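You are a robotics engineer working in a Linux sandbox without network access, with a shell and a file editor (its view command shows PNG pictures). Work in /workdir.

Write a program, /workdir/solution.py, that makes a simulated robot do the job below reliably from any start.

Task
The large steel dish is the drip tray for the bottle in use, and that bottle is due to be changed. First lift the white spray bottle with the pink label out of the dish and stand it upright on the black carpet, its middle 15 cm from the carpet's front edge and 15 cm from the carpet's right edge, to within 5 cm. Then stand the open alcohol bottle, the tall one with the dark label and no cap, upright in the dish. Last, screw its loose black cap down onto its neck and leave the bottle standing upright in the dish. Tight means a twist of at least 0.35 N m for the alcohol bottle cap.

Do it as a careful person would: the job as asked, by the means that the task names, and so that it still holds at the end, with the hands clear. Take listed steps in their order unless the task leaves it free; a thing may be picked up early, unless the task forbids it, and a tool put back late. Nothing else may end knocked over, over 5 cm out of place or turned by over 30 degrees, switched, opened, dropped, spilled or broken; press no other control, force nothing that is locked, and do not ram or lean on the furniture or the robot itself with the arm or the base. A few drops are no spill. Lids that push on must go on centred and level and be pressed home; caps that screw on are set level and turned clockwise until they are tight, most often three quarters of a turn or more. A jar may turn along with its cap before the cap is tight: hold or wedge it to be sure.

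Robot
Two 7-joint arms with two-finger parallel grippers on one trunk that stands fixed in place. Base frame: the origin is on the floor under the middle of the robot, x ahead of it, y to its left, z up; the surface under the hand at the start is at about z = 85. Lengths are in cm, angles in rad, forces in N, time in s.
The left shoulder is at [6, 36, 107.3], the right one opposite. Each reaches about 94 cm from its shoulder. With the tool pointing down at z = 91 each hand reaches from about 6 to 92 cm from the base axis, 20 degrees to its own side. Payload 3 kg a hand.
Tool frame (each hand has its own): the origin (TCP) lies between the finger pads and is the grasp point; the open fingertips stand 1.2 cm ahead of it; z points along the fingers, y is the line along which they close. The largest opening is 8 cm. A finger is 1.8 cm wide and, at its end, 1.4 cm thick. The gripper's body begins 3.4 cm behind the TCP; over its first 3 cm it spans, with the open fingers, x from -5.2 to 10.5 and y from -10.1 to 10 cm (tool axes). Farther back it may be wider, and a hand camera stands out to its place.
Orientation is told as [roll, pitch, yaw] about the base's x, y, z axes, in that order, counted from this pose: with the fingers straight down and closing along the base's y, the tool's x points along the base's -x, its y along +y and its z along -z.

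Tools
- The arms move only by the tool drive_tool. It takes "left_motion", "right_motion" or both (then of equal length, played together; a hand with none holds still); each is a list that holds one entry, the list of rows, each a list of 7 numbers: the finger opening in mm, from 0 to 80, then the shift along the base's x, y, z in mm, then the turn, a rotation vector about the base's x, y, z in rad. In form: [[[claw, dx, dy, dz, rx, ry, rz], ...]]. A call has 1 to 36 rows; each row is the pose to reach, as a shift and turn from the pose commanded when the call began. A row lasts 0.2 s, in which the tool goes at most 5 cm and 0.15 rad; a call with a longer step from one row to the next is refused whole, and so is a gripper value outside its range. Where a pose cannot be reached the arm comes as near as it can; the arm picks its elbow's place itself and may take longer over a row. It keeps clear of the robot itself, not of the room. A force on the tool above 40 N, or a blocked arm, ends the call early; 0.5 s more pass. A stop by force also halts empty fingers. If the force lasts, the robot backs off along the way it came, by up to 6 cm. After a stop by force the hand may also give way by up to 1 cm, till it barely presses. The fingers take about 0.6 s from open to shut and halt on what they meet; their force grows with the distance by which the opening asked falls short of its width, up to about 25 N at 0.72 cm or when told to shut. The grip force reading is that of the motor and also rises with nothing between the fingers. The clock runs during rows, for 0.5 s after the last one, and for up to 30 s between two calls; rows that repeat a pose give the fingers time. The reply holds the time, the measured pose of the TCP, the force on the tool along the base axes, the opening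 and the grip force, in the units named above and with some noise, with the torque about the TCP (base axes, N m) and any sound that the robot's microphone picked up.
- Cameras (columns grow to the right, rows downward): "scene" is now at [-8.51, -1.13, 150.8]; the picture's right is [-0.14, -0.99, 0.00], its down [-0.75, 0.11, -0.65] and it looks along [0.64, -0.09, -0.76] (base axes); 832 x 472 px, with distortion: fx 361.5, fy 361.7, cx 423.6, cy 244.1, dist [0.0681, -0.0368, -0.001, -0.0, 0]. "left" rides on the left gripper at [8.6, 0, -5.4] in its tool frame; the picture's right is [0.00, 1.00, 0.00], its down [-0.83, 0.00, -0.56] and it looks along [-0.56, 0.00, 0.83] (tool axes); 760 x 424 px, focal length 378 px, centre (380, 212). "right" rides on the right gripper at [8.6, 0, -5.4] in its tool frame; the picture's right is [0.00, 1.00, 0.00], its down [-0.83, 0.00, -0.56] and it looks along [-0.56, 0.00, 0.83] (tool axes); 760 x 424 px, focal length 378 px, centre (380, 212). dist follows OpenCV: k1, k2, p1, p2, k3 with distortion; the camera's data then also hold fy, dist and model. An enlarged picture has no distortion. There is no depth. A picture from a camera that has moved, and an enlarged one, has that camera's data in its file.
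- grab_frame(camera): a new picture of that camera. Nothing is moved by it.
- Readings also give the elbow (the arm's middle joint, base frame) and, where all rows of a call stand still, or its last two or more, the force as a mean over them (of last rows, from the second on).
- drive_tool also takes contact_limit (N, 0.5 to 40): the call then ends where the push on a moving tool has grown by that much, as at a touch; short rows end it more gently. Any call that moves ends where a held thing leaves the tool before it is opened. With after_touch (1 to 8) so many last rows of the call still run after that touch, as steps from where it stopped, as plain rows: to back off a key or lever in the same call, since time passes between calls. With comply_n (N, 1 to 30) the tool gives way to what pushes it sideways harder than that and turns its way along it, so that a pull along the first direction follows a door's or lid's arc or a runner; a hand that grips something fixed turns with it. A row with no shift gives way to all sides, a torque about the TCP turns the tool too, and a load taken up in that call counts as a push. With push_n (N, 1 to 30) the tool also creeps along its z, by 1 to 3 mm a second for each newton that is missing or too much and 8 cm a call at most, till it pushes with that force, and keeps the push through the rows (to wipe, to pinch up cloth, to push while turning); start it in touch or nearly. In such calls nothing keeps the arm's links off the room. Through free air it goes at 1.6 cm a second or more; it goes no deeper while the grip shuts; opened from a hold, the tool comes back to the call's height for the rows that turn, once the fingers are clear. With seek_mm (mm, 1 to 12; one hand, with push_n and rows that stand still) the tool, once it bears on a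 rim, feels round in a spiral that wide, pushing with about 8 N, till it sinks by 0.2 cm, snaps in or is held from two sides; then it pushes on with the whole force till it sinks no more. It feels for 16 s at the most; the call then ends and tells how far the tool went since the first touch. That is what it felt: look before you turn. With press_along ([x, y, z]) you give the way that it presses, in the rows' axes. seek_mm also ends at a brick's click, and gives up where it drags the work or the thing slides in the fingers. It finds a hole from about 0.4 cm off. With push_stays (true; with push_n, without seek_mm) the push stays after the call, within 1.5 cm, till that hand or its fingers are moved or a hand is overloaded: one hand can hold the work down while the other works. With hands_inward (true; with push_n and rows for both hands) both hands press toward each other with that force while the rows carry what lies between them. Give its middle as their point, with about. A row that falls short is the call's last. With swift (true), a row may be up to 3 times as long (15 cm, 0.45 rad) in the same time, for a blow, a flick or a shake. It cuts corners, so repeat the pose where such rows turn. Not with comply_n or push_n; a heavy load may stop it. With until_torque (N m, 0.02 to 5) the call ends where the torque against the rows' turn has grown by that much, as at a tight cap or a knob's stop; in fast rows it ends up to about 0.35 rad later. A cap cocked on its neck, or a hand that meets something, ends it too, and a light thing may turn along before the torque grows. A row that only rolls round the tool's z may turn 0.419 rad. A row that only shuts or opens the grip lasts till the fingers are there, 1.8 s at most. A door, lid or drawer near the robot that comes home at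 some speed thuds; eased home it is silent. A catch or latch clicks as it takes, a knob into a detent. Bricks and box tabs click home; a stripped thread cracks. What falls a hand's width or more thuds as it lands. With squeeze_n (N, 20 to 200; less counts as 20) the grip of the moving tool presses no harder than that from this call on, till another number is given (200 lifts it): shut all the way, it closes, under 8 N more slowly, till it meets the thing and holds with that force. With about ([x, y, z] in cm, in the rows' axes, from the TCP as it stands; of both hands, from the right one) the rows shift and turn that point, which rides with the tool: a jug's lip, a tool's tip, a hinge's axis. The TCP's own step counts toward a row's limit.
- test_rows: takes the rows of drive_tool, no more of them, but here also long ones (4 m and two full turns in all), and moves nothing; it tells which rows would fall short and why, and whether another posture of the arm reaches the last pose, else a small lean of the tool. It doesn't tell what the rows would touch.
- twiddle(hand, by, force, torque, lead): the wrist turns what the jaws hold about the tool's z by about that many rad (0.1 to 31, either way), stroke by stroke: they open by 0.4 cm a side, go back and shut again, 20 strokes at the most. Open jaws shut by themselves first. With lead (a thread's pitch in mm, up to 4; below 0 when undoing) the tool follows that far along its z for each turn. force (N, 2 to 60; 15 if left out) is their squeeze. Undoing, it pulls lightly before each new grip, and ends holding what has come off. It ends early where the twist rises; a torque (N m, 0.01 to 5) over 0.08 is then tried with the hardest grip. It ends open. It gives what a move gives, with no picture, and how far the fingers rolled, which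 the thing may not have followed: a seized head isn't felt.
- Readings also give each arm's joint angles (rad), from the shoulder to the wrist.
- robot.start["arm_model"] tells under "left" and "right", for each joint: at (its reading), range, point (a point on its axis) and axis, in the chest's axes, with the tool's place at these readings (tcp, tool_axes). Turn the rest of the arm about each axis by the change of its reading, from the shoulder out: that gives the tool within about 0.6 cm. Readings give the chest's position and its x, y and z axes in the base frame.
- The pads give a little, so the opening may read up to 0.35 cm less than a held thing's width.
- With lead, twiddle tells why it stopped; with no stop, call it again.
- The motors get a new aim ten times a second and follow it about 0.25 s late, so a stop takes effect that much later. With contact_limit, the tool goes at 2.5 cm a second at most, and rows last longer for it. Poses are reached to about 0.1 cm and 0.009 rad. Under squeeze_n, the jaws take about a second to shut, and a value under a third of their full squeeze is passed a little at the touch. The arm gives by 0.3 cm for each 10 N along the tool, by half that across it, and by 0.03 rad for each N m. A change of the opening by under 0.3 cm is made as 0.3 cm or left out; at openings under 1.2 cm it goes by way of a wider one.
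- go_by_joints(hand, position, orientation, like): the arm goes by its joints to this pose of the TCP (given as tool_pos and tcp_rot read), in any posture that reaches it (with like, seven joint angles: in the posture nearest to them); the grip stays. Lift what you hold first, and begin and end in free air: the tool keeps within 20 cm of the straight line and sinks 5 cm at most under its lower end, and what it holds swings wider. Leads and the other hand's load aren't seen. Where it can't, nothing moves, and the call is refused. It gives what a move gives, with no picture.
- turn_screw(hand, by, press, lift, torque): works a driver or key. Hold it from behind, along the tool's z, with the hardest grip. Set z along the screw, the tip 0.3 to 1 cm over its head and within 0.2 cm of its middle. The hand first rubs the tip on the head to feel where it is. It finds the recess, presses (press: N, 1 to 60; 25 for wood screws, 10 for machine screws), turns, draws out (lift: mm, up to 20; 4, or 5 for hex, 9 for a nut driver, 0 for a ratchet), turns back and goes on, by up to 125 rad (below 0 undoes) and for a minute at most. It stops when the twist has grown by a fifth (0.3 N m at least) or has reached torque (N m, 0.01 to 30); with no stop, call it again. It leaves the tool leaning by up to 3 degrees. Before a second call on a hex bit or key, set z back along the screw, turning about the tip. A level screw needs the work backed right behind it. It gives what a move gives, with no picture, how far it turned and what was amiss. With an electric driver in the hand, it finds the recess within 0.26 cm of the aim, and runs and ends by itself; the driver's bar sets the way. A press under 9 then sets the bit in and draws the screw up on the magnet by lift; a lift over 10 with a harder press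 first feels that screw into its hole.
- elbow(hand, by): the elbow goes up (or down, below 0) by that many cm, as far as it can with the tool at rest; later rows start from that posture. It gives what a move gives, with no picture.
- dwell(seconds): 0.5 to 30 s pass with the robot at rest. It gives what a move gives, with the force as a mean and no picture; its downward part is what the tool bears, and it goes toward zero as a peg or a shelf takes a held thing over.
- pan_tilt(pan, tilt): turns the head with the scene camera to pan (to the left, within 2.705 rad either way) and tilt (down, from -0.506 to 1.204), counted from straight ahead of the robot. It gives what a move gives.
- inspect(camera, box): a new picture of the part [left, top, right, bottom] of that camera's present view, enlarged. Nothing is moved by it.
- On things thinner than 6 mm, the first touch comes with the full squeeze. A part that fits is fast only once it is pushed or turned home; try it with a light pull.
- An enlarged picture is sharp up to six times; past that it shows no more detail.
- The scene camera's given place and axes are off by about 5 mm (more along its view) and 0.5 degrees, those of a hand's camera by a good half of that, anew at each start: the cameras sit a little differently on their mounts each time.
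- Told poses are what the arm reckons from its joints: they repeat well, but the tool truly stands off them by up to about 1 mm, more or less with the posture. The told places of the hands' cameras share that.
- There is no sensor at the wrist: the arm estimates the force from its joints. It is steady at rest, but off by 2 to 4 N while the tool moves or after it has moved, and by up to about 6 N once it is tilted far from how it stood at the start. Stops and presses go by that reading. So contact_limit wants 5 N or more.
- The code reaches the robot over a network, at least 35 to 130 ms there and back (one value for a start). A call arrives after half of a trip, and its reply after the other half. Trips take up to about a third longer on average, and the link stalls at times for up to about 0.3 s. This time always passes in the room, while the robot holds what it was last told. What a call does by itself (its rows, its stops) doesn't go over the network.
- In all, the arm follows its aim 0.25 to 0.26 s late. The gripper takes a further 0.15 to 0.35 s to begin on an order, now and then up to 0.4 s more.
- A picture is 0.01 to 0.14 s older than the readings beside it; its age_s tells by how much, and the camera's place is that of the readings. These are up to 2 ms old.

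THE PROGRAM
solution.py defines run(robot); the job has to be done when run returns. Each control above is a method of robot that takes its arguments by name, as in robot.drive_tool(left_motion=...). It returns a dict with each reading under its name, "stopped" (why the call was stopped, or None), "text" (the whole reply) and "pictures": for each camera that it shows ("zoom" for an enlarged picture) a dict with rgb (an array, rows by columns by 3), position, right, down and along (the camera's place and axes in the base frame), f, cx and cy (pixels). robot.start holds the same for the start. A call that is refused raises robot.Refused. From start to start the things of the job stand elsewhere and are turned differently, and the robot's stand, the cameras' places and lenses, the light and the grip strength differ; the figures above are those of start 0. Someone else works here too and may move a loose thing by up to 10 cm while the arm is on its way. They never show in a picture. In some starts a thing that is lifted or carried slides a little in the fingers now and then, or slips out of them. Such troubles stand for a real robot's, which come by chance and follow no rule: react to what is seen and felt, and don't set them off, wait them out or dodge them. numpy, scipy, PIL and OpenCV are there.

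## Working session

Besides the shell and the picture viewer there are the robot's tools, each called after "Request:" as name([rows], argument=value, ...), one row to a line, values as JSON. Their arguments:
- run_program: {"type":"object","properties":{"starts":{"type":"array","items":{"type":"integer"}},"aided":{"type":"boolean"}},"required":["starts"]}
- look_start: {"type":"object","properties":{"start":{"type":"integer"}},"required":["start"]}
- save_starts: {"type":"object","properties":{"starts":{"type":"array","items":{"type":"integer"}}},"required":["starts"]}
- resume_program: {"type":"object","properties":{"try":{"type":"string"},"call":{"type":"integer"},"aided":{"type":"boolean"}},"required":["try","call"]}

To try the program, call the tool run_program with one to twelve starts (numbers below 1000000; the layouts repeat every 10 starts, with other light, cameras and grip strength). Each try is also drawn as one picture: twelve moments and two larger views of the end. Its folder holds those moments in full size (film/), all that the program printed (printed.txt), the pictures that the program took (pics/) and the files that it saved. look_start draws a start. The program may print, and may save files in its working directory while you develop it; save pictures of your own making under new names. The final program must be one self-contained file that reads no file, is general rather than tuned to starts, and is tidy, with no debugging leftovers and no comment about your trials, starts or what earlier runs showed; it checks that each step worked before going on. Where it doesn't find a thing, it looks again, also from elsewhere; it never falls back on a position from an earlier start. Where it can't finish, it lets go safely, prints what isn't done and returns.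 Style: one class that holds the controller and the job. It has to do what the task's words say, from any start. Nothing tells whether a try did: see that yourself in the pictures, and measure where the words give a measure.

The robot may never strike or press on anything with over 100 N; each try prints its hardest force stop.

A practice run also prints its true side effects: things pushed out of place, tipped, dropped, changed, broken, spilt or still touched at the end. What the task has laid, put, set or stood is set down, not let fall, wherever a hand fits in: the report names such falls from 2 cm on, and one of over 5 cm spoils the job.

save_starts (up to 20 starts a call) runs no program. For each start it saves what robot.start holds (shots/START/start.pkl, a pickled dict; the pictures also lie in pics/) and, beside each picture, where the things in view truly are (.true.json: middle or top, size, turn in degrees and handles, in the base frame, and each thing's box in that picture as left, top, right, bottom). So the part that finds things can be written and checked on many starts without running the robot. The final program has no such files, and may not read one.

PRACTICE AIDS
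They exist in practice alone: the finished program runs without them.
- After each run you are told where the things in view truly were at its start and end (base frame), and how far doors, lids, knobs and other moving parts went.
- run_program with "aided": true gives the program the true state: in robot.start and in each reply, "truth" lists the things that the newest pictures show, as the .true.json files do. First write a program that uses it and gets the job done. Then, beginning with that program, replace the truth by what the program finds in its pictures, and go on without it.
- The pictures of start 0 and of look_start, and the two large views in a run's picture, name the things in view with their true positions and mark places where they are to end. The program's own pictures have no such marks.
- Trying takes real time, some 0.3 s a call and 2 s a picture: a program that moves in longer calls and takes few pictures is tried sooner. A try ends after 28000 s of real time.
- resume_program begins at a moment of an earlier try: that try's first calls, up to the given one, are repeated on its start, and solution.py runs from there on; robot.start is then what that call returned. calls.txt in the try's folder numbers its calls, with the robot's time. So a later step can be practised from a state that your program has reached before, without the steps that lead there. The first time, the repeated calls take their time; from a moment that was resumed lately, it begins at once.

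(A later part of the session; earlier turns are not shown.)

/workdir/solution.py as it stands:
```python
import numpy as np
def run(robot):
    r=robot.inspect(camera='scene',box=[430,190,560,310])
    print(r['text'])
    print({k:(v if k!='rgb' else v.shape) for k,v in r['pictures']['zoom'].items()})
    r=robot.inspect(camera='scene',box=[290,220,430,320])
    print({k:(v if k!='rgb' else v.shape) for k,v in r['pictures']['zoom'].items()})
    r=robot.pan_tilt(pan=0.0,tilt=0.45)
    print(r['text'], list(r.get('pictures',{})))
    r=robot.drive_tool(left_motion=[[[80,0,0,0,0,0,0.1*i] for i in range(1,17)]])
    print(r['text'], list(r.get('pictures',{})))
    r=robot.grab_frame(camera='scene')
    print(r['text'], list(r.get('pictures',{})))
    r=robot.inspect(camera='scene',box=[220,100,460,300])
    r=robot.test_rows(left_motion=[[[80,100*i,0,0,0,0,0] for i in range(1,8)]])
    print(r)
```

Request:
run_program(starts=[0])

```text
start 0: the program ran to its end; ended at 6 s after 7 calls; force stops 0; side effects: none; picture: runs/002_start0/film.png
truly, at the start (base frame, cm): glue activator bottle middle [35.2, -20.0, 95.6], turned -90.0 degrees; black bench carpet top [64.0, 5.0, 85.6], turned -90.0 degrees; alcohol bottle middle [33.6, 2.9, 94.2], turned 76.0 degrees; parts dish top [35.2, -20.0, 86.4], turned -90.0 degrees; activator spray button middle [35.2, -20.0, 105.9], slid to -0.0 (shut 0.0, open 0.4); alcohol bottle cap middle [35.0, 15.0, 85.8], turned -90.0 degrees
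truly, at the end (base frame, cm): glue activator bottle middle [35.2, -20.0, 95.6], turned -90.0 degrees; black bench carpet top [64.0, 5.0, 85.6], turned -90.0 degrees; alcohol bottle middle [33.6, 2.9, 94.2], turned 76.0 degrees; parts dish top [35.2, -20.0, 86.4], turned -90.0 degrees; activator spray button middle [35.2, -20.0, 105.9], slid to -0.0 (shut 0.0, open 0.4); alcohol bottle cap middle [35.0, 15.0, 85.8], turned -90.0 degrees
truly, parts that move: activator spray button slides from 0 (shut) to 4 (open) mm: -0 at the start, -0 to -0 on the way, -0 at the end
3.96 times; it has an f, cx and cy of its own
{'position': array([ -8.51,  -1.13, 150.8 ]), 'right': array([-0.1426, -0.9898,  0.    ]), 'down': array([-0.7531,  0.1085, -0.6488]), 'along': array([ 0.6422, -0.0925, -0.7609]), 'f': 1430.2, 'cx': 135.8, 'cy': 213.5, 'age_s': 0.027, 'rgb': (474, 832, 3)}
{'position': array([ -8.51,  -1.14, 150.8 ]), 'right': array([-0.1426, -0.9898,  0.    ]), 'down': array([-0.7531,  0.1085, -0.6488]), 'along': array([ 0.6422, -0.0925, -0.7609]), 'f': 1715.4, 'cx': 715.0, 'cy': 114.3, 'age_s': 0.034, 'rgb': (474, 832, 3)}
t: 1.7
left_tool_pos: [46.56, 13.73, 127.07]
left_tcp_rot: [0.002, 0.002, 0.0]
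left_ft_force: [-0.1, 0.0, 0.1]
left_moment: [0.0, -0.02, 0.01]
left_finger_gap: 8.0
left_finger_force: 0.1
left_joint angles: [0.293, -0.29, 0.173, 1.866, 0.049, 1.564, 0.459]
left_elbow: [4.41, 35.01, 139.91]
right_tool_pos: [59.08, -29.36, 126.94]
right_tcp_rot: [0.0, 0.0, 0.0]
right_ft_force: [0.0, 0.0, 0.0]
right_moment: [0.0, 0.0, 0.01]
right_finger_gap: 8.0
right_finger_force: 0.1
right_joint angles: [0.073, -0.061, 0.049, 1.63, 0.003, 1.573, 0.122]
right_elbow: [12.3, -35.11, 139.29]
chest position: [0.01, -0.02, 107.29]
chest axes: [[1.0, 0.0, 0.0], [0.0, 1.0, 0.0], [0.0, 0.0, 1.0]]
head pan, tilt: [0.0, 0.45] []
t: 5.5
left_tool_pos: [46.61, 13.77, 127.03]
left_tcp_rot: [-0.001, -0.002, 1.602]
left_ft_force: [-0.6, 1.1, 1.1]
left_moment: [-0.07, -0.26, -0.12]
left_finger_gap: 8.0
left_finger_force: 0.0
left_joint angles: [0.086, -0.307, 0.342, 1.868, 0.099, 1.564, 2.014]
left_elbow: [3.6, 33.39, 139.8]
right_tool_pos: [59.08, -29.37, 126.94]
right_tcp_rot: [0.0, 0.0, 0.0]
right_ft_force: [-0.1, 0.2, 1.3]
right_moment: [-0.05, 0.02, 0.01]
right_finger_gap: 8.0
right_finger_force: 0.0
right_joint angles: [0.073, -0.061, 0.049, 1.63, 0.003, 1.573, 0.122]
right_elbow: [12.3, -35.11, 139.29]
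left joints allow a turn about the tool's z of: [5.76, 0.0]
chest position: [0.01, -0.02, 107.29]
chest axes: [[1.0, 0.0, 0.0], [0.0, 1.0, 0.0], [0.0, 0.0, 1.0]]
head pan, tilt: [0.0, 0.45] []
taken ['scene']
{'stopped': None, 'text': 'left hand would fall short: row 3, 4, 5, 6, 7 (row 3: the arm is stretched; short by 6.0 cm and 0.0 rad; no clear posture reaches the last pose from here)', 'left hand would fall short': 'row 3, 4, 5, 6, 7 (row 3: the arm is stretched; short by 6.0 cm and 0.0 rad; no clear posture reaches the last pose from here)', 'pictures': {}}
```

```bash
cd /workdir; ls -R runs/002_start0; cat runs/002_start0/calls.txt; python3 -c "
from PIL import Image
import glob
fs=sorted(glob.glob('runs/002_start0/pics/*.png'))
fs=[f for f in fs if not f.split('/')[-1].startswith('000')]
print(fs)
W=Image.new('RGB',(832*2,474*2))
for i,f in enumerate(fs[:4]):
    W.paste(Image.open(f),((i%2)*832,(i//2)*474))
W.save('/tmp/m.png')
"
```

```text
runs/002_start0:
calls.txt
film
film.png
pics
printed.txt
solution.py

runs/002_start0/film:
00_0s.png
01_0s.png
02_6s.png
03_6s.png
04_6s.png
05_6s.png
06_6s.png
07_6s.png
08_6s.png
09_6s.png
10_6s.png
11_6s.png

runs/002_start0/pics:
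000_left.json
000_left.png
000_right.json
000_right.png
000_scene.json
000_scene.png
001_zoom.json
001_zoom.png
002_zoom.json
002_zoom.png
006_scene.json
006_scene.png
007_zoom.json
007_zoom.png
1 0.1 s inspect
2 0.3 s inspect
3 1.7 s pan_tilt
4 5.5 s drive_tool
5 5.6 s grab_frame
6 5.8 s inspect
7 5.9 s test_rows
['runs/002_start0/pics/001_zoom.png', 'runs/002_start0/pics/002_zoom.png', 'runs/002_start0/pics/006_scene.png', 'runs/002_start0/pics/007_zoom.png']
```

View /tmp/m.png

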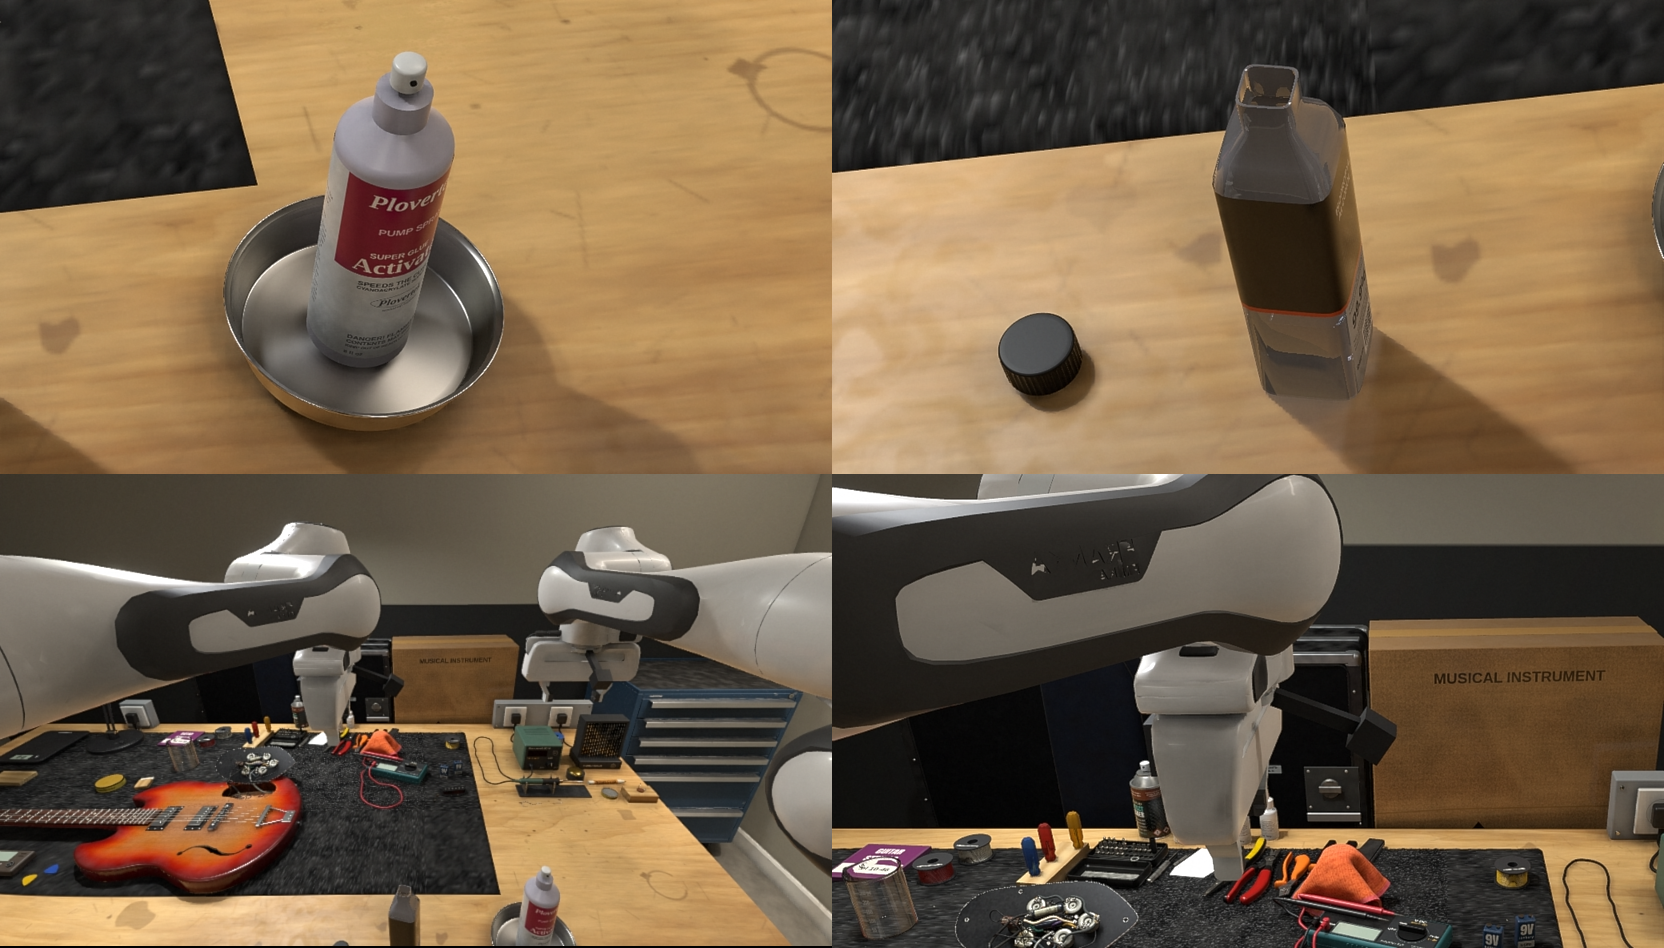

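View /workdir/runs/002_start0/film.png

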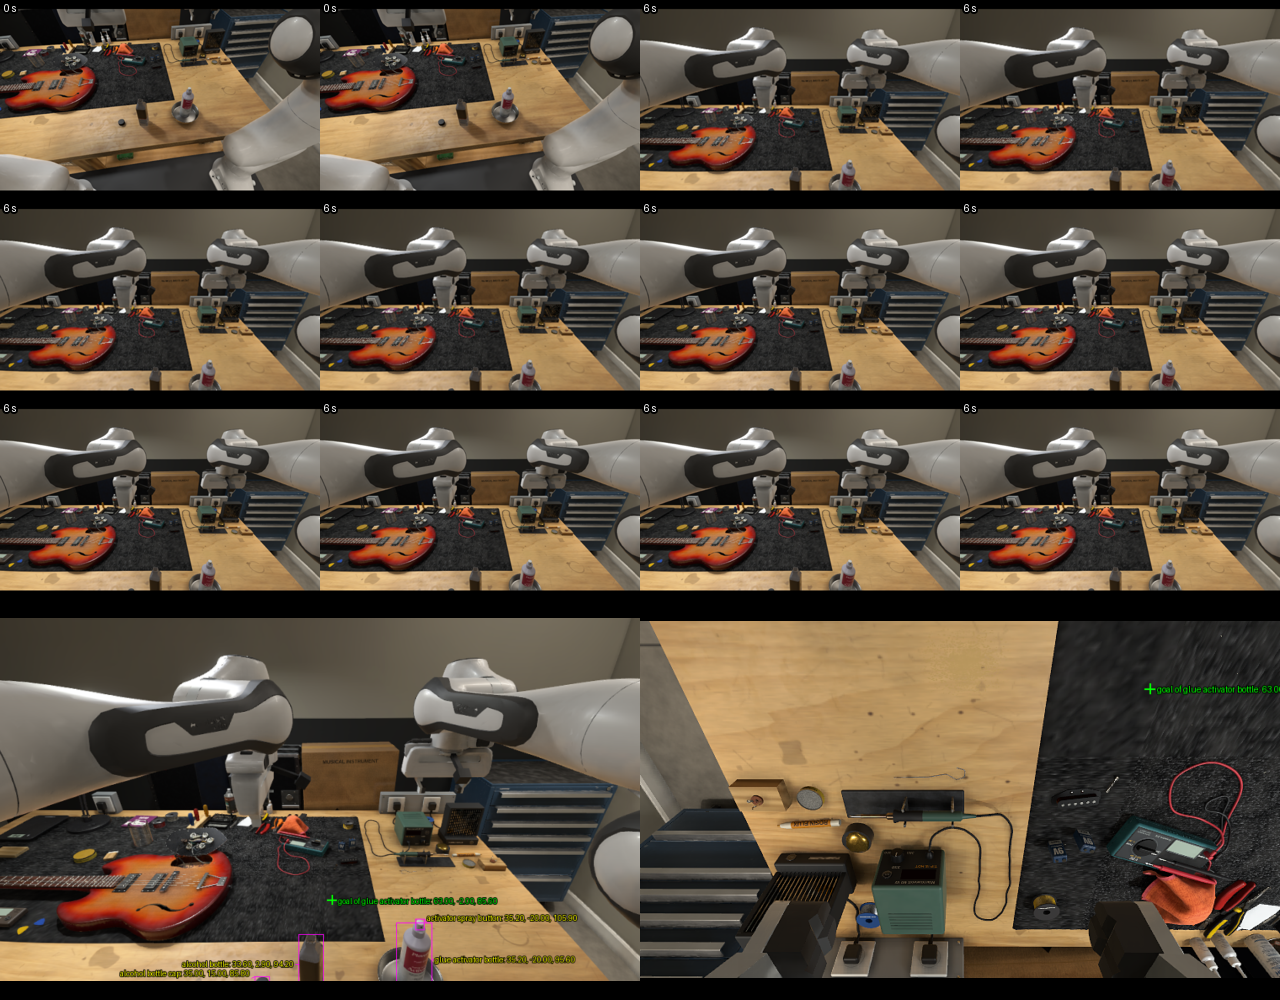

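```bash
mkdir -p /workdir/dev; cd /workdir/dev; cat > kin.py <<'EOF'
import numpy as np, pickle
from scipy.spatial.transform import Rotation as Rot
R0=np.diag([-1.,1.,-1.])
def rodr(a,t):
    K=np.array([[0,-a[2],a[1]],[a[2],0,-a[0]],[-a[1],a[0],0]])
    return np.eye(3)+np.sin(t)*K+(1-np.cos(t))*K@K
class Arm:
    def __init__(s,start,side):
        m=start['arm_model'][side]; o=np.array(start['chest position'])
        s.at=np.array(m['at']); s.rng=np.array(m['range']); s.pt=np.array(m['point'])+o
        s.ax=np.array(m['axis']); s.ax/=np.linalg.norm(s.ax,axis=1)[:,None]
        s.tcp=np.array(m['tcp'])+o; s.R=Rot.from_matrix(np.array(m['tool_axes']).T).as_matrix()
    def fk(s,q):
        R=np.eye(3);t=np.zeros(3);P=[];A=[]
        for i in range(7):
            P.append(R@s.pt[i]+t);A.append(R@s.ax[i])
            Ri=rodr(s.ax[i],q[i]-s.at[i]); t=t+R@(s.pt[i]-Ri@s.pt[i]); R=R@Ri
        return R@s.tcp+t,R@s.R,np.array(P),np.array(A)
    def ik(s,p,R,q,it=100,margin=0.05):
        q=np.array(q,float)
        for k in range(it):
            pp,RR,P,A=s.fk(q)
            e=np.r_[(p-pp)/30,Rot.from_matrix(R@RR.T).as_rotvec()]
            if np.linalg.norm(e)<1e-3: return q,True
            J=np.r_[np.cross(A,pp-P).T/30,A.T]
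            dq=J.T@np.linalg.solve(J@J.T+1e-3*np.eye(6),e)
            dq*=min(1,0.4/np.abs(dq).max())
            q=np.clip(q+dq,s.rng[:,0]+margin,s.rng[:,1]-margin)
        return q,False
def side(az,tilt=0,up=1):
    z=np.array([np.cos(az)*np.cos(tilt),np.sin(az)*np.cos(tilt),-np.sin(tilt)])
    y=np.array([np.sin(az),-np.cos(az),0])*up
    return np.c_[np.cross(y,z),y,z]
EOF
cat > reach.py <<'EOF'
from kin import *
np.set_printoptions(precision=2,suppress=True,linewidth=200)
st=pickle.load(open('../shots/0/start.pkl','rb'))
a=Arm(st,'right'); rng=np.random.default_rng(0)
print(side(0))
for p in [(35,-25,97),(45,-20,97),(35,3,96),(42,9,96),(63,-2,96),(73,-2,96)]:
    print(p)
    for az in range(-30,181,15):
        best=None
        for k in range(25):
            q0=a.rng[:,0]+rng.random(7)*(a.rng[:,1]-a.rng[:,0]); q0[0]*=0.5;q0[2]*=0.5;q0[1]=rng.uniform(-1,1)
            q,ok=a.ik(np.array(p,float),side(np.radians(az)),q0,it=50)
            if ok:
                _,_,P,A=a.fk(q)
                if P[3][2]<105: continue
                m=np.minimum(q-a.rng[:,0],a.rng[:,1]-q).min()
                if best is None or m>best[0]: best=(m,q,P[3],P[4])
        print('  ',az,None if best is None else (f'{best[0]:.2f} {best[1]} elbow {best[2].round(0)} wrist {best[3].round(0)}'))
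EOF
time python3 reach.py
```

```text
[[ 0.  0.  1.]
 [ 0. -1.  0.]
 [ 1.  0. -0.]]
(35, -25, 97)
   -30 None
   -15 0.18 [-0.45 -1.46  2.34  2.86  2.38 -0.31 -3.21] elbow [-20. -17. 105.] wrist [ 15. -19.  88.]
   0 None
   15 None
   30 None
   45 None
   60 0.05 [-1.75  1.24  0.75  2.9  -2.01 -0.53 -3.41] elbow [  6. -68. 112.] wrist [ 23. -42.  89.]
   75 0.05 [-1.46 -0.32  1.13  2.99  1.57  1.87  0.28] elbow [ 13. -29. 138.] wrist [ 27. -44. 105.]
   90 0.24 [-1.87 -1.16  1.61  2.8   1.66  2.74  0.18] elbow [ 22. -11. 120.] wrist [ 33. -46. 106.]
   105 0.44 [ 1.17  0.92 -1.45  2.6   1.31  2.53  0.02] elbow [ 24. -16. 126.] wrist [ 40. -45. 106.]
   120 0.55 [ 0.73  0.35 -0.95  2.49  0.97  2.06  0.19] elbow [ 22. -31. 135.] wrist [ 44. -44. 106.]
   135 0.73 [ 0.98  0.66 -1.13  2.3   0.88  2.33 -0.04] elbow [ 25. -22. 130.] wrist [ 50. -39. 106.]
   150 0.82 [ 0.57  0.44 -0.61  2.21  0.63  2.17  0.11] elbow [ 25. -29. 133.] wrist [ 52. -36. 106.]
   165 0.92 [ 0.49  0.46 -0.43  2.12  0.45  2.19  0.08] elbow [ 26. -29. 132.] wrist [ 55. -31. 106.]
   180 0.97 [-0.22  0.5   0.43  2.06  0.19  2.15  0.31] elbow [ 28. -37. 131.] wrist [ 56. -28. 105.]
(45, -20, 97)
   -30 0.30 [-0.75 -0.63  1.66  2.74 -1.47  0.94 -0.34] elbow [ -2. -17. 132.] wrist [ 26. -12. 105.]
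   -15 0.24 [ 2.46  1.07 -1.54  2.8  -1.79  0.48  0.05] elbow [-10. -12. 122.] wrist [ 25. -14. 106.]
   0 0.07 [ 0.05 -0.17  0.65  2.96 -2.42  1.27 -0.13] elbow [  7. -31. 140.] wrist [ 24. -21. 106.]
   15 0.15 [-0.64 -1.42  1.84  2.89 -2.65  0.68  1.22] elbow [-15. -11. 110.] wrist [ 23. -17. 100.]
   30 None
   45 0.06 [ 0.04 -0.14  0.07  2.97  2.45  1.34  0.2 ] elbow [ 10. -35. 140.] wrist [ 29. -33. 106.]
   60 0.17 [ 0.54 -0.06 -0.57  2.87  2.04  1.39  0.27] elbow [ 13. -37. 139.] wrist [ 33. -37. 105.]
   75 0.30 [-1.41  0.2   1.3   2.73  1.64  1.35  0.33] elbow [ 15. -43. 138.] wrist [ 37. -39. 105.]
   90 0.46 [ 0.49  0.2  -0.62  2.58  1.5   1.72  0.39] elbow [ 20. -34. 137.] wrist [ 42. -41. 105.]
   105 0.64 [ 0.12  0.28 -0.25  2.4   1.26  1.8   0.42] elbow [ 23. -36. 135.] wrist [ 47. -41. 105.]
   120 0.85 [ 0.78  0.6  -0.92  2.19  1.24  2.23  0.31] elbow [ 26. -25. 131.] wrist [ 53. -39. 105.]
   135 1.01 [ 0.26  0.51 -0.31  2.03  0.93  2.1   0.39] elbow [ 28. -33. 131.] wrist [ 57. -37. 105.]
   150 1.09 [-0.29  0.61  0.37  1.89  0.6   2.04  0.55] elbow [ 30. -40. 129.] wrist [ 61. -34. 105.]
   165 0.96 [-0.38  0.77  0.6   1.74  0.37  2.13  0.63] elbow [ 33. -42. 125.] wrist [ 64. -30. 104.]
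   180 0.80 [-0.09  0.77  0.38  1.59  0.25  2.32  0.44] elbow [ 34. -35. 125.] wrist [ 66. -24. 105.]
(35, 3, 96)
   -30 0.84 [ 1.01  0.45  0.39  2.2  -1.37  1.87 -0.47] elbow [ 14. -17. 132.] wrist [ 15.  10. 104.]
   -15 0.65 [ 1.14  0.31  0.24  2.39 -1.55  1.66 -0.45] elbow [ 11. -19. 135.] wrist [ 14.   5. 104.]
   0 0.50 [-0.59 -0.57  1.93  2.54 -1.55  1.02 -0.34] elbow [ -6. -19. 132.] wrist [ 14.   0. 104.]
   15 0.38 [-0.71 -0.3   2.    2.66 -2.01  1.17 -0.19] elbow [  1. -22. 136.] wrist [ 15.  -4. 105.]
   30 0.27 [ 1.5   0.05 -0.33  2.77 -2.48  1.3  -0.18] elbow [  9. -27. 138.] wrist [ 18.  -9. 105.]
   45 0.20 [-0.4  -1.12  1.77  2.73 -2.66  0.84  0.89] elbow [-18. -17. 119.] wrist [ 16.  -7. 102.]
   60 0.10 [-0.38 -1.49  1.9   2.79 -2.77  1.1   1.37] elbow [-20. -17. 107.] wrist [ 17. -11.  98.]
   75 0.26 [-0.33  0.09  1.04  2.77  2.5   1.26  0.13] elbow [ 15. -32. 138.] wrist [ 29. -17. 105.]
   90 0.38 [-0.73  0.46  1.3   2.65  2.    1.02  0.11] elbow [ 23. -41. 135.] wrist [ 34. -18. 105.]
   105 0.47 [0.46 0.19 0.06 2.56 1.81 1.46 0.37] elbow [ 18. -29. 137.] wrist [ 37. -18. 104.]
   120 0.63 [ 0.87  0.32 -0.38  2.41  1.6   1.69  0.44] elbow [ 19. -25. 135.] wrist [ 42. -17. 104.]
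   135 0.82 [ 1.27  0.58 -0.84  2.22  1.53  2.06  0.45] elbow [ 18. -17. 131.] wrist [ 47. -14. 104.]
   150 1.03 [ 1.03  0.6  -0.58  2.01  1.28  2.1   0.45] elbow [ 22. -18. 129.] wrist [ 51. -11. 104.]
   165 1.10 [0.53 0.63 0.02 1.82 0.93 2.02 0.54] elbow [ 28. -23. 128.] wrist [ 54.  -7. 104.]
   180 0.95 [0.33 0.78 0.34 1.63 0.66 2.08 0.64] elbow [ 31. -24. 124.] wrist [ 56.  -2. 103.]
(42, 9, 96)
   -30 1.10 [ 1.22  0.57  0.07  1.94 -1.41  1.73 -0.61] elbow [ 14. -13. 129.] wrist [ 22.  15. 103.]
   -15 0.90 [ 1.56  0.48 -0.32  2.14 -1.53  1.43 -0.55] elbow [  9. -15. 132.] wrist [ 21.  10. 104.]
   0 0.75 [-0.82 -0.82  1.96  2.28 -1.51  0.78 -0.39] elbow [ -6. -12. 127.] wrist [ 21.   6. 104.]
   15 0.67 [-0.84 -0.71  1.96  2.36 -1.99  0.8  -0.08] elbow [ -3. -14. 129.] wrist [ 22.   3. 105.]
   30 0.09 [-0.14  0.52  1.13  2.54 -2.78  1.41 -0.56] elbow [ 26. -31. 133.] wrist [ 26.  -5. 103.]
   45 None
   60 0.08 [-0.38  0.52  1.15  2.51  2.79  1.04 -0.31] elbow [ 26. -36. 133.] wrist [ 34. -10. 104.]
   75 0.48 [-0.41  0.55  1.12  2.44  2.39  0.93 -0.08] elbow [ 27. -37. 132.] wrist [ 37. -11. 105.]
   90 0.64 [0.15 0.33 0.49 2.4  2.1  1.2  0.31] elbow [ 22. -30. 135.] wrist [ 39. -12. 104.]
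   105 0.74 [ 1.28  0.48 -0.74  2.3   2.02  1.68  0.55] elbow [ 17. -18. 132.] wrist [ 43. -12. 103.]
   120 0.92 [0.46 0.47 0.08 2.11 1.56 1.54 0.56] elbow [ 25. -26. 132.] wrist [ 48. -11. 103.]
   135 1.12 [0.38 0.6  0.16 1.91 1.3  1.66 0.64] elbow [ 28. -26. 129.] wrist [ 53.  -9. 103.]
   150 1.00 [0.4  0.73 0.16 1.68 1.1  1.85 0.7 ] elbow [ 31. -24. 125.] wrist [ 57.  -6. 103.]
   165 0.84 [0.44 0.88 0.17 1.4  0.94 2.05 0.75] elbow [ 32. -22. 121.] wrist [ 60.  -2. 102.]
   180 0.63 [0.4  1.09 0.35 1.07 0.71 2.24 0.85] elbow [ 34. -21. 115.] wrist [ 63.   2. 102.]
(63, -2, 96)
   -30 1.13 [ 0.94  0.6  -0.13  1.91 -1.7   1.39 -0.62] elbow [ 21. -17. 129.] wrist [ 43.   4. 103.]
   -15 0.92 [ 1.07  0.52 -0.32  2.05 -1.94  1.17 -0.47] elbow [ 19. -17. 131.] wrist [ 42.  -0. 104.]
   0 0.56 [ 1.02  0.45 -0.33  2.15 -2.3   1.08 -0.3 ] elbow [ 19. -20. 132.] wrist [ 42.  -5. 104.]
   15 0.23 [-1.76 -0.53  2.38  2.19 -2.63  0.93  0.07] elbow [ 16. -16. 131.] wrist [ 43.  -7. 105.]
   30 None
   45 0.21 [-0.48  0.66  0.95  2.18  2.65  0.87 -0.23] elbow [ 30. -41. 129.] wrist [ 50. -18. 105.]
   60 0.65 [-0.51  0.69  0.95  2.12  2.22  0.8   0.06] elbow [ 30. -42. 129.] wrist [ 52. -20. 105.]
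   75 0.98 [-0.32  0.61  0.69  2.05  1.87  0.99  0.4 ] elbow [ 30. -38. 129.] wrist [ 54. -21. 104.]
   90 1.11 [0.16 0.58 0.1  1.93 1.74 1.38 0.61] elbow [ 30. -31. 129.] wrist [ 58. -23. 103.]
   105 1.03 [0.21 0.7  0.01 1.72 1.53 1.6  0.72] elbow [ 32. -30. 126.] wrist [ 63. -23. 103.]
   120 0.87 [0.2  0.85 0.01 1.46 1.35 1.8  0.81] elbow [ 35. -30. 122.] wrist [ 68. -23. 102.]
   135 0.67 [0.21 1.06 0.   1.09 1.23 2.04 0.91] elbow [ 37. -29. 115.] wrist [ 73. -22. 101.]
   150 None
   165 None
   180 None
(73, -2, 96)
   -30 0.96 [ 0.69  0.77  0.02  1.61 -1.83  1.34 -0.74] elbow [ 27. -18. 124.] wrist [ 52.   3. 102.]
   -15 0.96 [ 1.08  0.75 -0.53  1.74 -1.9   0.93 -0.5 ] elbow [ 22. -14. 126.] wrist [ 52.  -1. 104.]
   0 0.53 [-1.62 -1.2   1.92  1.72 -2.09  0.38  0.16] elbow [ 15.  -6. 116.] wrist [ 52.  -1. 105.]
   15 0.21 [-1.6  -1.2   1.94  1.78 -2.65  0.55  0.69] elbow [ 15.  -6. 116.] wrist [ 52.  -2. 103.]
   30 None
   45 0.35 [-0.31  0.79  0.8   1.82  2.51  0.72 -0.08] elbow [ 33. -38. 125.] wrist [ 59. -17. 105.]
   60 0.79 [-0.26  0.78  0.7   1.78  2.07  0.78  0.3 ] elbow [ 33. -38. 125.] wrist [ 60. -19. 104.]
   75 1.00 [0.03 0.73 0.29 1.7  1.86 1.1  0.62] elbow [ 33. -33. 126.] wrist [ 63. -21. 103.]
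   90 0.91 [ 0.26  0.82 -0.06  1.52  1.76  1.44  0.8 ] elbow [ 34. -29. 123.] wrist [ 67. -23. 102.]
   105 0.74 [0.16 0.99 0.04 1.22 1.5  1.62 0.93] elbow [ 37. -31. 118.] wrist [ 72. -24. 101.]
   120 0.38 [ 0.18  1.35 -0.03  0.6   1.47  1.91  1.17] elbow [ 38. -30. 106.] wrist [ 76. -24.  99.]
   135 None
   150 None
   165 None
   180 None
real	0m21.853s
user	0m21.013s
sys	0m0.118s
```

```bash
cd /workdir/dev; cat > base.py <<'EOF'
import numpy as np, json, pickle
from scipy.spatial.transform import Rotation as Rot
np.set_printoptions(precision=2,suppress=True,linewidth=200)
R0=np.diag([-1.,1.,-1.])
def aim(az,pitch):
    """camera side toward az; pitch 0 = fingers down, 90 = fingers level toward az (degrees)"""
    return Rot.from_euler('yz',[pitch,az-180],degrees=True).as_matrix()@R0
def u(az): return np.array([np.cos(np.radians(az)),np.sin(np.radians(az)),0])
class B:
    def __init__(s,robot):
        s.r=robot; s.s=dict(robot.start); s.grip={h:80 if s.s[h+'_finger_gap']>7.5 else 0 for h in('left','right')}; s.n=0
    def call(s,name,**k):
        r=getattr(s.r,name)(**k); s.s.update(r); s.n+=1
        if r.get('stopped'): print('  STOP',name,r['stopped'])
        for l in r['text'].split('\n'):
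            if not l.startswith(('t:','left_','right_','chest','head','taken','left joints','right joints')): print('   >',l)
        return r
    def pose(s,h):
        return np.array(s.s[h+'_tool_pos']),Rot.from_euler('xyz',s.s[h+'_tcp_rot']).as_matrix()@R0
    def show(s,h,tag=''):
        p,R=s.pose(h)
        print(tag,s.n,'t',s.s['t'],h,p,'z',R[:,2],'F',s.s[h+'_ft_force'],'M',s.s[h+'_moment'],'gap',s.s[h+'_finger_gap'],s.s[h+'_finger_force'],'q',s.s[h+'_joint angles'])
    def move(s,h,p=None,R=None,grip=None,v=3.0,w=0.12,**k):
        p0,Ra=s.pose(h)
        if grip is not None: s.grip[h]=grip
        d=np.zeros(3) if p is None else np.array(p,float)-p0
        rv=np.zeros(3) if R is None else Rot.from_matrix(R@Ra.T).as_rotvec()
        n=int(np.clip(np.ceil(1.5*max(np.linalg.norm(d)/v,np.linalg.norm(rv)/w)),2,36))
        t=np.arange(1,n+1)/n; t=t*t*(3-2*t)
        rows=[[s.grip[h],*(10*d*a),*(rv*a)] for a in t]
        rows=[[float(x) for x in r] for r in rows]
        r=s.call('drive_tool',**{h+'_motion':[rows]},**k)
        return r
    def jaws(s,h,g,n=4,**k):
        s.grip[h]=g
        return s.call('drive_tool',**{h+'_motion':[[[g,0,0,0,0,0,0]]*n]},**k)
    def pic(s,c):
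        return s.call('grab_frame',camera=c)['pictures'][c]
    def truth(s):
        t=s.s['truth']
        if isinstance(t,dict): t=t.get('things',t)
        if not hasattr(s,'T'): s.T={}
        for x in t: s.T[x['name']]=x
        return s.T
    def tell(s,*names):
        T=s.truth()
        for n in names:
            if n in T: print('    truth',n,T[n].get('centre',T[n].get('top')),'yaw',T[n].get('yaw'),'tilt',T[n].get('tilt'))
SP,AL,CAP,DISH='glue activator bottle','alcohol bottle','alcohol bottle cap','parts dish'
EOF
cat > p1.py <<'EOF'
def run(robot):
    b=B(robot)
    print(type(b.s['truth']), str(b.s['truth'])[:300])
    b.call('pan_tilt',pan=-0.15,tilt=0.85); b.pic('scene'); T=b.truth()
    b.move('left',[45,25,128],aim(180,0))
    sp=np.array(T[SP]['centre']); car=np.array(T['black bench carpet']['top'])
    goal=car+[-1,-7,0]
    az=125; zg=97.5
    g=np.r_[sp[:2],zg]
    b.move('right',g-12*u(az)+[0,0,22],aim(az,0)); b.show('right')
    b.move('right',g-12*u(az)+[0,0,14],aim(az,90)); b.show('right')
    b.move('right',g-12*u(az),aim(az,90)); b.show('right')
    b.pic('right'); b.pic('scene'); b.tell(SP,AL,CAP,DISH)
    sp=np.array(b.T[SP]['centre']); g=np.r_[sp[:2],zg]
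    b.move('right',g-6*u(az),aim(az,90)); b.pic('right'); b.tell(SP)
    b.move('right',g-0.1*u(az),aim(az,90),v=1.5,contact_limit=8); b.show('right')
    b.pic('right')
    b.jaws('right',0); b.show('right','gripped')
    b.call('inspect',camera='scene',box=[380,130,640,330]); b.tell(SP)
    b.move('right',g+[0,0,4],v=1.5); b.show('right','lift')
    b.pic('right'); b.tell(SP)
    b.move('right',np.r_[goal[:2],zg+4],aim(90,90)); b.show('right','carried')
    b.pic('right'); b.tell(SP)
    b.move('right',np.r_[goal[:2],zg+0.2]); b.show('right')
    b.move('right',np.r_[goal[:2],zg-1.5],v=0.3,contact_limit=6); b.show('right','down')
    b.jaws('right',80); b.pic('right'); b.tell(SP)
    b.move('right',b.pose('right')[0]-10*u(90)); b.show('right')
    b.pic('scene'); b.tell(SP,AL,CAP,DISH)
    al=np.array(b.T[AL]['centre']); az=(b.T[AL]['yaw']-65)%90+65; zg=94.0
    g=np.r_[al[:2],zg]
    b.move('right',g-12*u(az)+[0,0,4],aim(az,90)); b.show('right')
    b.pic('right'); b.tell(AL)
    al=np.array(b.T[AL]['centre']); az=(b.T[AL]['yaw']-65)%90+65; g=np.r_[al[:2],zg]
    b.move('right',g-7*u(az),aim(az,90),contact_limit=8); b.show('right'); b.pic('right'); b.tell(AL)
    b.move('right',g,aim(az,90),v=1.5,contact_limit=8); b.show('right')
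    b.jaws('right',0); b.show('right','gripped'); b.pic('right'); b.tell(AL)
    b.move('right',g+[0,0,5.2],v=1.5); b.show('right','lift'); b.pic('scene'); b.tell(AL,DISH)
    d=np.array(b.T[DISH]['top'])
    b.move('right',np.r_[d[:2],zg+5.2],aim(120,90)); b.show('right','carried'); b.pic('right'); b.tell(AL)
    b.move('right',np.r_[d[:2],zg+2.2]); 
    b.move('right',np.r_[d[:2],zg+0.8],v=0.3,contact_limit=6); b.show('right','down'); b.pic('right'); b.pic('scene'); b.tell(AL,DISH,CAP)
    c=np.array(b.T[CAP]['centre'])
    b.move('left',c+[0,0,12],aim(180,0)); b.pic('left'); b.tell(CAP); c=np.array(b.T[CAP]['centre'])
    b.move('left',np.r_[c[:2],90],aim(180,0),grip=55); b.pic('left')
    b.move('left',np.r_[c[:2],86.5],aim(180,0),v=1,contact_limit=8); b.show('left')
    b.jaws('left',0); b.show('left','gripped'); b.pic('left'); b.tell(CAP)
    b.move('left',np.r_[c[:2],112]); b.show('left'); b.pic('left'); b.tell(CAP)
    b.pic('scene'); al=np.array(b.truth()[AL]['centre'])
    b.move('left',np.r_[al[:2],112],aim(120+180,0)); b.show('left'); b.pic('left'); b.tell(CAP,AL)
    b.move('left',np.r_[al[:2],108]); b.show('left'); b.pic('left'); b.tell(CAP,AL)
    b.call('inspect',camera='scene',box=[380,130,640,330])
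    b.move('left',np.r_[al[:2],104],v=0.3,contact_limit=6); b.show('left','down'); b.show('right'); b.pic('left'); b.tell(CAP,AL)
    b.call('inspect',camera='scene',box=[380,130,640,330])
EOF
cat base.py p1.py > ../solution.py
cat > mont.py <<'EOF'
import sys,glob
from PIL import Image,ImageDraw
# usage: mont.py out cols scale files...
out,cols,sc=sys.argv[1],int(sys.argv[2]),float(sys.argv[3]); fs=sys.argv[4:]
w,h=int(832*sc),int(474*sc); rows=(len(fs)+cols-1)//cols
W=Image.new('RGB',(w*cols,h*rows))
for i,f in enumerate(fs):
    im=Image.open(f).convert('RGB'); k=min(w/im.width,h/im.height); im=im.resize((int(im.width*k),int(im.height*k)),Image.LANCZOS)
    ImageDraw.Draw(im).text((3,3),'/'.join(f.replace('pics/','').split('/')[-2:]),fill=(0,255,0))
    W.paste(im,((i%cols)*w,(i//cols)*h))
W.save(out)
EOF
```

```text
(no output)
```

Request:
run_program(starts=[0], aided=true)

```text
start 0: the program ran to its end; ended at 79 s after 57 calls; force stops 0; side effects: alcohol is still touched; alcohol/cap is still touched; picture: runs/003_start0/film.png
truly, at the start (base frame, cm): glue activator bottle middle [35.2, -20.0, 95.6], turned -90.0 degrees; black bench carpet top [64.0, 5.0, 85.6], turned -90.0 degrees; alcohol bottle middle [33.6, 2.9, 94.2], turned 76.0 degrees; parts dish top [35.2, -20.0, 86.4], turned -90.0 degrees; activator spray button middle [35.2, -20.0, 105.9], slid to -0.0 (shut 0.0, open 0.4); alcohol bottle cap middle [35.0, 15.0, 85.8], turned -90.0 degrees
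truly, at the end (base frame, cm): glue activator bottle middle [63.0, -1.8, 94.8], turned -125.0 degrees; black bench carpet top [64.0, 5.0, 85.6], turned -90.0 degrees; alcohol bottle middle [35.2, -20.0, 95.6], turned 120.0 degrees; alcohol bottle cap middle [35.1, -15.6, 110.1], turned 11.0 degrees; steel parts dish middle [35.2, -20.0, 87.1], turned -90.0 degrees; activator spray button middle [63.0, -1.8, 105.1], slid to -0.0 (shut 0.0, open 0.4)
truly, parts that move: activator spray button slides from 0 (shut) to 4 (open) mm: -0 at the start, -0 to -0 on the way, -0 at the end; multimeter dial turns from 0 (shut) to 180 (open) degrees: 0 at the start, 0 to 0 on the way, 0 at the end
   truth alcohol bottle [35.2, -20.1, 95.6] yaw 120.0 tilt 0
    truth parts dish [35.2, -20.0, 86.4] yaw -90.0 tilt None
    truth alcohol bottle cap [35.0, 15.0, 85.8] yaw -90.0 tilt 0
    truth alcohol bottle cap [35.0, 15.0, 85.8] yaw -90.0 tilt 0
 44 t 64.2 left [35.   14.96 86.56] z [ 0.   -0.01 -1.  ] F [-0.1, 1.2, 1.9] M [-0.1, -0.08, -0.03] gap 5.52 0.1 q [0.309, -0.117, 0.346, 2.862, 0.112, 0.386, 0.553]
gripped 45 t 66.0 left [35.   14.97 86.54] z [ 0.   -0.01 -1.  ] F [-0.2, 1.2, 1.9] M [-0.09, -0.08, -0.04] gap 3.24 25.0 q [0.309, -0.117, 0.344, 2.862, 0.112, 0.384, 0.553]
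    truth alcohol bottle cap [35.0, 14.9, 85.9] yaw -90.0 tilt 0
 47 t 69.3 left [ 34.93  15.05 111.97] z [ 0.   -0.01 -1.  ] F [-0.7, 2.5, 1.1] M [-0.28, -0.21, -0.07] gap 3.24 25.3 q [0.349, -0.654, 0.234, 2.545, 0.154, 1.237, 0.492]
    truth alcohol bottle cap [34.9, 15.0, 111.3] yaw -90.0 tilt 0
   > left hand out of reach, approached as far as the arm can: row 21 (row 21: joint 7 at its end (1 is at the shoulder); short by 0.7 cm and 0.035 rad)
 50 t 74.9 left [ 35.22 -14.95 111.95] z [-0. -0. -1.] F [0.2, 1.5, 0.3] M [-0.13, -0.02, -0.06] gap 3.24 25.0 q [-1.145, -1.621, 0.962, 1.716, 1.534, 2.18, 2.068]
    truth alcohol bottle cap [35.2, -15.1, 111.2] yaw 12.0 tilt 1
    truth alcohol bottle [35.3, -20.0, 95.6] yaw 120.0 tilt 0
   > left hand out of reach, approached as far as the arm can: row 1 (row 1: joint 7 at its end (1 is at the shoulder); short by 0.9 cm and 0.0 rad)
 52 t 75.8 left [ 35.19 -15.06 111.88] z [ 0. -0. -1.] F [0.7, 0.6, -0.3] M [0.02, -0.06, -0.01] gap 3.24 25.1 q [-1.155, -1.639, 0.949, 1.716, 1.553, 2.196, 2.07]
    truth alcohol bottle cap [35.2, -15.2, 111.1] yaw 12.0 tilt 1
    truth alcohol bottle [35.2, -20.0, 95.6] yaw 120.0 tilt 0
   > 2.38 times; it has an f, cx and cy of its own
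   > left hand out of reach, approached as far as the arm can: row 9 (row 9: joint 7 at its end (1 is at the shoulder); short by 0.4 cm and 0.017 rad)
down 55 t 78.6 left [ 35.13 -15.54 110.91] z [-0.  0. -1.] F [-0.7, 1.3, 0.5] M [-0.1, -0.07, -0.03] gap 3.24 24.8 q [-1.148, -1.646, 0.965, 1.714, 1.559, 2.182, 2.072]
 55 t 78.6 right [ 35.19 -19.98  95.47] z [-0.5   0.87 -0.  ] F [1.0, -1.3, 0.7] M [-0.14, -0.11, 0.1] gap 4.56 25.0 q [-1.477, 0.88, 1.292, 2.609, 0.482, 1.246, 0.808]
    truth alcohol bottle cap [35.1, -15.6, 110.2] yaw 11.0 tilt 0
    truth alcohol bottle [35.3, -20.0, 95.6] yaw 120.0 tilt 0
   > 2.38 times; it has an f, cx and cy of its own
```

```bash
cd /workdir; head -42 runs/003_start0/printed.txt | cut -c1-260; ls runs/003_start0/pics/*.png | xargs -n1 basename | tr '\n' ' '; cd runs/003_start0/pics; python3 /workdir/dev/mont.py /tmp/m.png 3 0.75 007_right.png 008_scene.png 010_right.png 012_right.png 014_zoom.png 027_right.png 029_right.png 032_right.png 039_right.png 040_scene.png 042_left.png 046_left.png
```

```text
<class 'list'> [{'name': 'glue activator bottle', 'centre': [35.2, -20.0, 95.6], 'size': [5.6, 5.6, 18.5], 'yaw': -90.0, 'tilt': 0, 'foot_top_z': [86.4, 104.9]}, {'name': 'black bench carpet', 'top': [64.0, 5.0, 85.6], 'size': [34.0, 26.0], 'yaw': -90.0}, {'na
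 4 t 6.1 right [ 42.02 -29.79 119.49] z [-0.  0. -1.] F [-0.7, 0.9, 0.7] M [0.09, -0.09, 0.03] gap 8.0 0.0 q [-0.026, -0.621, 0.148, 2.335, 0.089, 1.424, 1.044]
 5 t 10.7 right [ 42.14 -29.91 111.52] z [-0.57  0.82 -0.  ] F [1.6, 0.6, 1.7] M [-0.25, -0.09, 0.31] gap 8.0 0.1 q [-0.047, 0.113, -0.264, 2.178, 0.873, 2.227, 0.588]
 6 t 12.9 right [ 42.15 -29.79  97.52] z [-0.58  0.82  0.  ] F [0.1, 0.4, 1.3] M [-0.12, -0.05, 0.31] gap 8.0 0.1 q [-0.049, 0.396, -0.229, 2.178, 0.803, 2.058, 0.34]
    truth glue activator bottle [35.2, -20.0, 95.6] yaw -90.0 tilt 0
    truth alcohol bottle [33.6, 2.9, 94.2] yaw 76.0 tilt 0
    truth alcohol bottle cap [35.0, 15.0, 85.8] yaw -90.0 tilt 0
    truth parts dish [35.2, -20.0, 86.4] yaw -90.0 tilt None
    truth glue activator bottle [35.2, -20.0, 95.6] yaw -90.0 tilt 0
 11 t 17.8 right [ 35.31 -20.1   97.51] z [-0.57  0.82 -0.  ] F [2.3, -1.7, 0.1] M [0.06, 0.04, 0.06] gap 8.0 0.1 q [0.07, 0.202, -0.145, 2.482, 0.951, 1.871, 0.351]
gripped 13 t 19.8 right [ 35.3  -20.12  97.51] z [-0.57  0.82 -0.  ] F [2.5, -2.2, 0.5] M [0.03, -0.04, 0.09] gap 5.52 24.9 q [0.07, 0.202, -0.145, 2.482, 0.949, 1.871, 0.349]
   > 2.38 times; it has an f, cx and cy of its own
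    truth glue activator bottle [35.2, -20.0, 95.6] yaw -90.0 tilt 0
lift 15 t 21.3 right [ 35.19 -19.98 101.53] z [-0.57  0.82 -0.  ] F [-0.1, 0.1, -2.7] M [0.01, 0.14, -0.04] gap 5.52 24.7 q [0.066, 0.091, -0.148, 2.503, 0.96, 1.915, 0.433]
    truth glue activator bottle [35.1, -19.8, 99.6] yaw -90.0 tilt 0
carried 17 t 25.5 right [ 63.01  -2.   101.43] z [-0.  1.  0.] F [0.5, -1.3, -2.1] M [-0.02, -0.05, 0.17] gap 5.52 24.4 q [0.258, 0.471, -0.007, 1.957, 1.763, 1.414, 0.702]
    truth glue activator bottle [63.0, -1.8, 99.6] yaw -125.0 tilt 0
 19 t 26.6 right [63.02 -2.01 97.8 ] z [-0.  1.  0.] F [0.2, -1.0, 0.4] M [-0.1, -0.02, 0.11] gap 5.52 24.9 q [0.251, 0.546, -0.002, 1.937, 1.77, 1.424, 0.646]
  STOP drive_tool stopped in row 8 (right hand): the force on the tool changed by as much as was asked; the commanded pose now lies on the row's line, as far along as the tool got
   > stopped in row 8 (right hand): the force on the tool changed by as much as was asked; the commanded pose now lies on the row's line, as far along as the tool got
down 20 t 28.9 right [63.03 -1.96 96.72] z [-0.01  1.   -0.  ] F [0.1, -0.3, 1.8] M [-0.25, -0.02, 0.29] gap 5.52 24.6 q [0.25, 0.567, 0.002, 1.93, 1.77, 1.424, 0.632]
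    truth glue activator bottle [63.0, -1.8, 94.8] yaw -125.0 tilt 0
 23 t 32.7 right [ 62.98 -11.97  96.76] z [-0.01  1.   -0.  ] F [2.7, 0.7, 1.4] M [-0.09, 0.05, 0.39] gap 8.0 0.3 q [0.124, 0.531, -0.066, 1.993, 1.642, 1.564, 0.62]
    truth glue activator bottle [63.0, -1.8, 94.8] yaw -125.0 tilt 0
    truth alcohol bottle [33.6, 2.9, 94.2] yaw 76.0 tilt 0
    truth alcohol bottle cap [35.0, 15.0, 85.8] yaw -90.0 tilt 0
    truth parts dish [35.2, -20.0, 86.4] yaw -90.0 tilt None
 25 t 38.8 right [30.68 -8.76 97.94] z [0.25 0.97 0.  ] F [2.4, -1.1, 1.6] M [0.05, 0.05, 0.29] gap 8.0 0.0 q [-1.497, 1.204, 1.597, 2.971, 2.042, 0.386, -0.356]
    truth alcohol bottle [33.6, 2.9, 94.2] yaw 76.0 tilt 0
 27 t 42.1 right [31.88 -3.93 93.97] z [ 0.25  0.97 -0.  ] F [-1.0, -2.6, 3.6] M [-0.34, -0.12, 0.18] gap 8.0 0.1 q [-1.155, 1.112, 1.386, 2.831, 2.154, 0.574, -0.527]
    truth alcohol bottle [33.6, 2.9, 94.2] yaw 76.0 tilt 0
 29 t 45.8 right [33.62  2.99 94.05] z [ 0.24  0.97 -0.  ] F [-0.2, -0.6, 2.4] M [-0.25, -0.07, 0.08] gap 8.0 0.1 q [-0.862, 1.1, 1.347, 2.662, 2.328, 0.641, -0.609]
gripped 30 t 47.8 right [33.61  2.97 94.05] z [ 0.24  0.97 -0.  ] F [-0.4, -1.0, 1.9] M [-0.22, -0.1, 0.05] gap 4.56 25.3 q [-0.862, 1.1, 1.347, 2.662, 2.328, 0.641, -0.609]
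    truth alcohol bottle [33.6, 2.9, 94.2] yaw 76.0 tilt 0
lift 32 t 49.8 right [33.6   2.86 99.15] z [0.24 0.97 0.  ] F [-0.9, -0.6, -1.3] M [0.04, 0.04, -0.13] gap 4.56 25.3 q [-0.958, 1.072, 1.527, 2.686, 2.431, 0.569, -0.581]
    truth alcohol bottle [33.6, 2.8, 99.4] yaw 76.0 tilt 0
    truth parts dish [35.2, -20.0, 86.4] yaw -90.0 tilt None
carried 34 t 53.0 right [ 35.19 -20.01  99.27] z [-0.5   0.86 -0.  ] F [-0.1, 0.2, -1.9] M [0.0, 0.11, 0.19] gap 4.56 25.1 q [-1.585, 0.859, 1.428, 2.63, 0.524, 1.288, 0.869]
    truth alcohol bottle [35.3, -20.1, 99.4] yaw 120.0 tilt 0
  STOP drive_tool stopped in row 5 (right hand): the force on the tool changed by as much as was asked; the commanded pose now lies on the row's line, as far along as the tool got
   > stopped in row 5 (right hand): the force on the tool changed by as much as was asked; the commanded pose now lies on the row's line, as far along as the tool got
down 37 t 55.9 right [ 35.17 -19.99  95.47] z [-0.5   0.86 -0.  ] F [2.5, 1.2, 3.6] M [-0.28, -0.18, 0.43] gap 4.56 25.7 q [-1.478, 0.88, 1.292, 2.609, 0.48, 1.246, 0.808]
000_left.png 000_right.png 000_scene.png 002_scene.png 008_right.png 009_scene.png 011_right.png 013_right.png 016_zoom.png 018_right.png 021_right.png 026_right.png 028_scene.png 031_right.png 033_right.png 037_right.png 039_scene.png 041_right.png 045_right.png 046_scene.png 048_left.png 051_left.png 054_left.png 057_left.png 058_scene.png 061_left.png 063_left.png 064_zoom.png 066_left.png 067_zoom.png Traceback (most recent call last):
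  File "/workdir/dev/mont.py", line 8, in <module>
    im=Image.open(f).convert('RGB'); k=min(w/im.width,h/im.height); im=im.resize((int(im.width*k),int(im.height*k)),Image.LANCZOS)
       ~~~~~~~~~~^^^
    fp = builtins.open(filename, "rb")
FileNotFoundError: [Errno 2] No such file or directory: '007_right.png'
```

```bash
cd /workdir/runs/003_start0/pics; python3 /workdir/dev/mont.py /tmp/m.png 3 0.75 008_right.png 009_scene.png 011_right.png 013_right.png 016_zoom.png 031_right.png 033_right.png 045_right.png 046_scene.png 048_left.png 054_left.png 061_left.png
```

```text
(no output)
```

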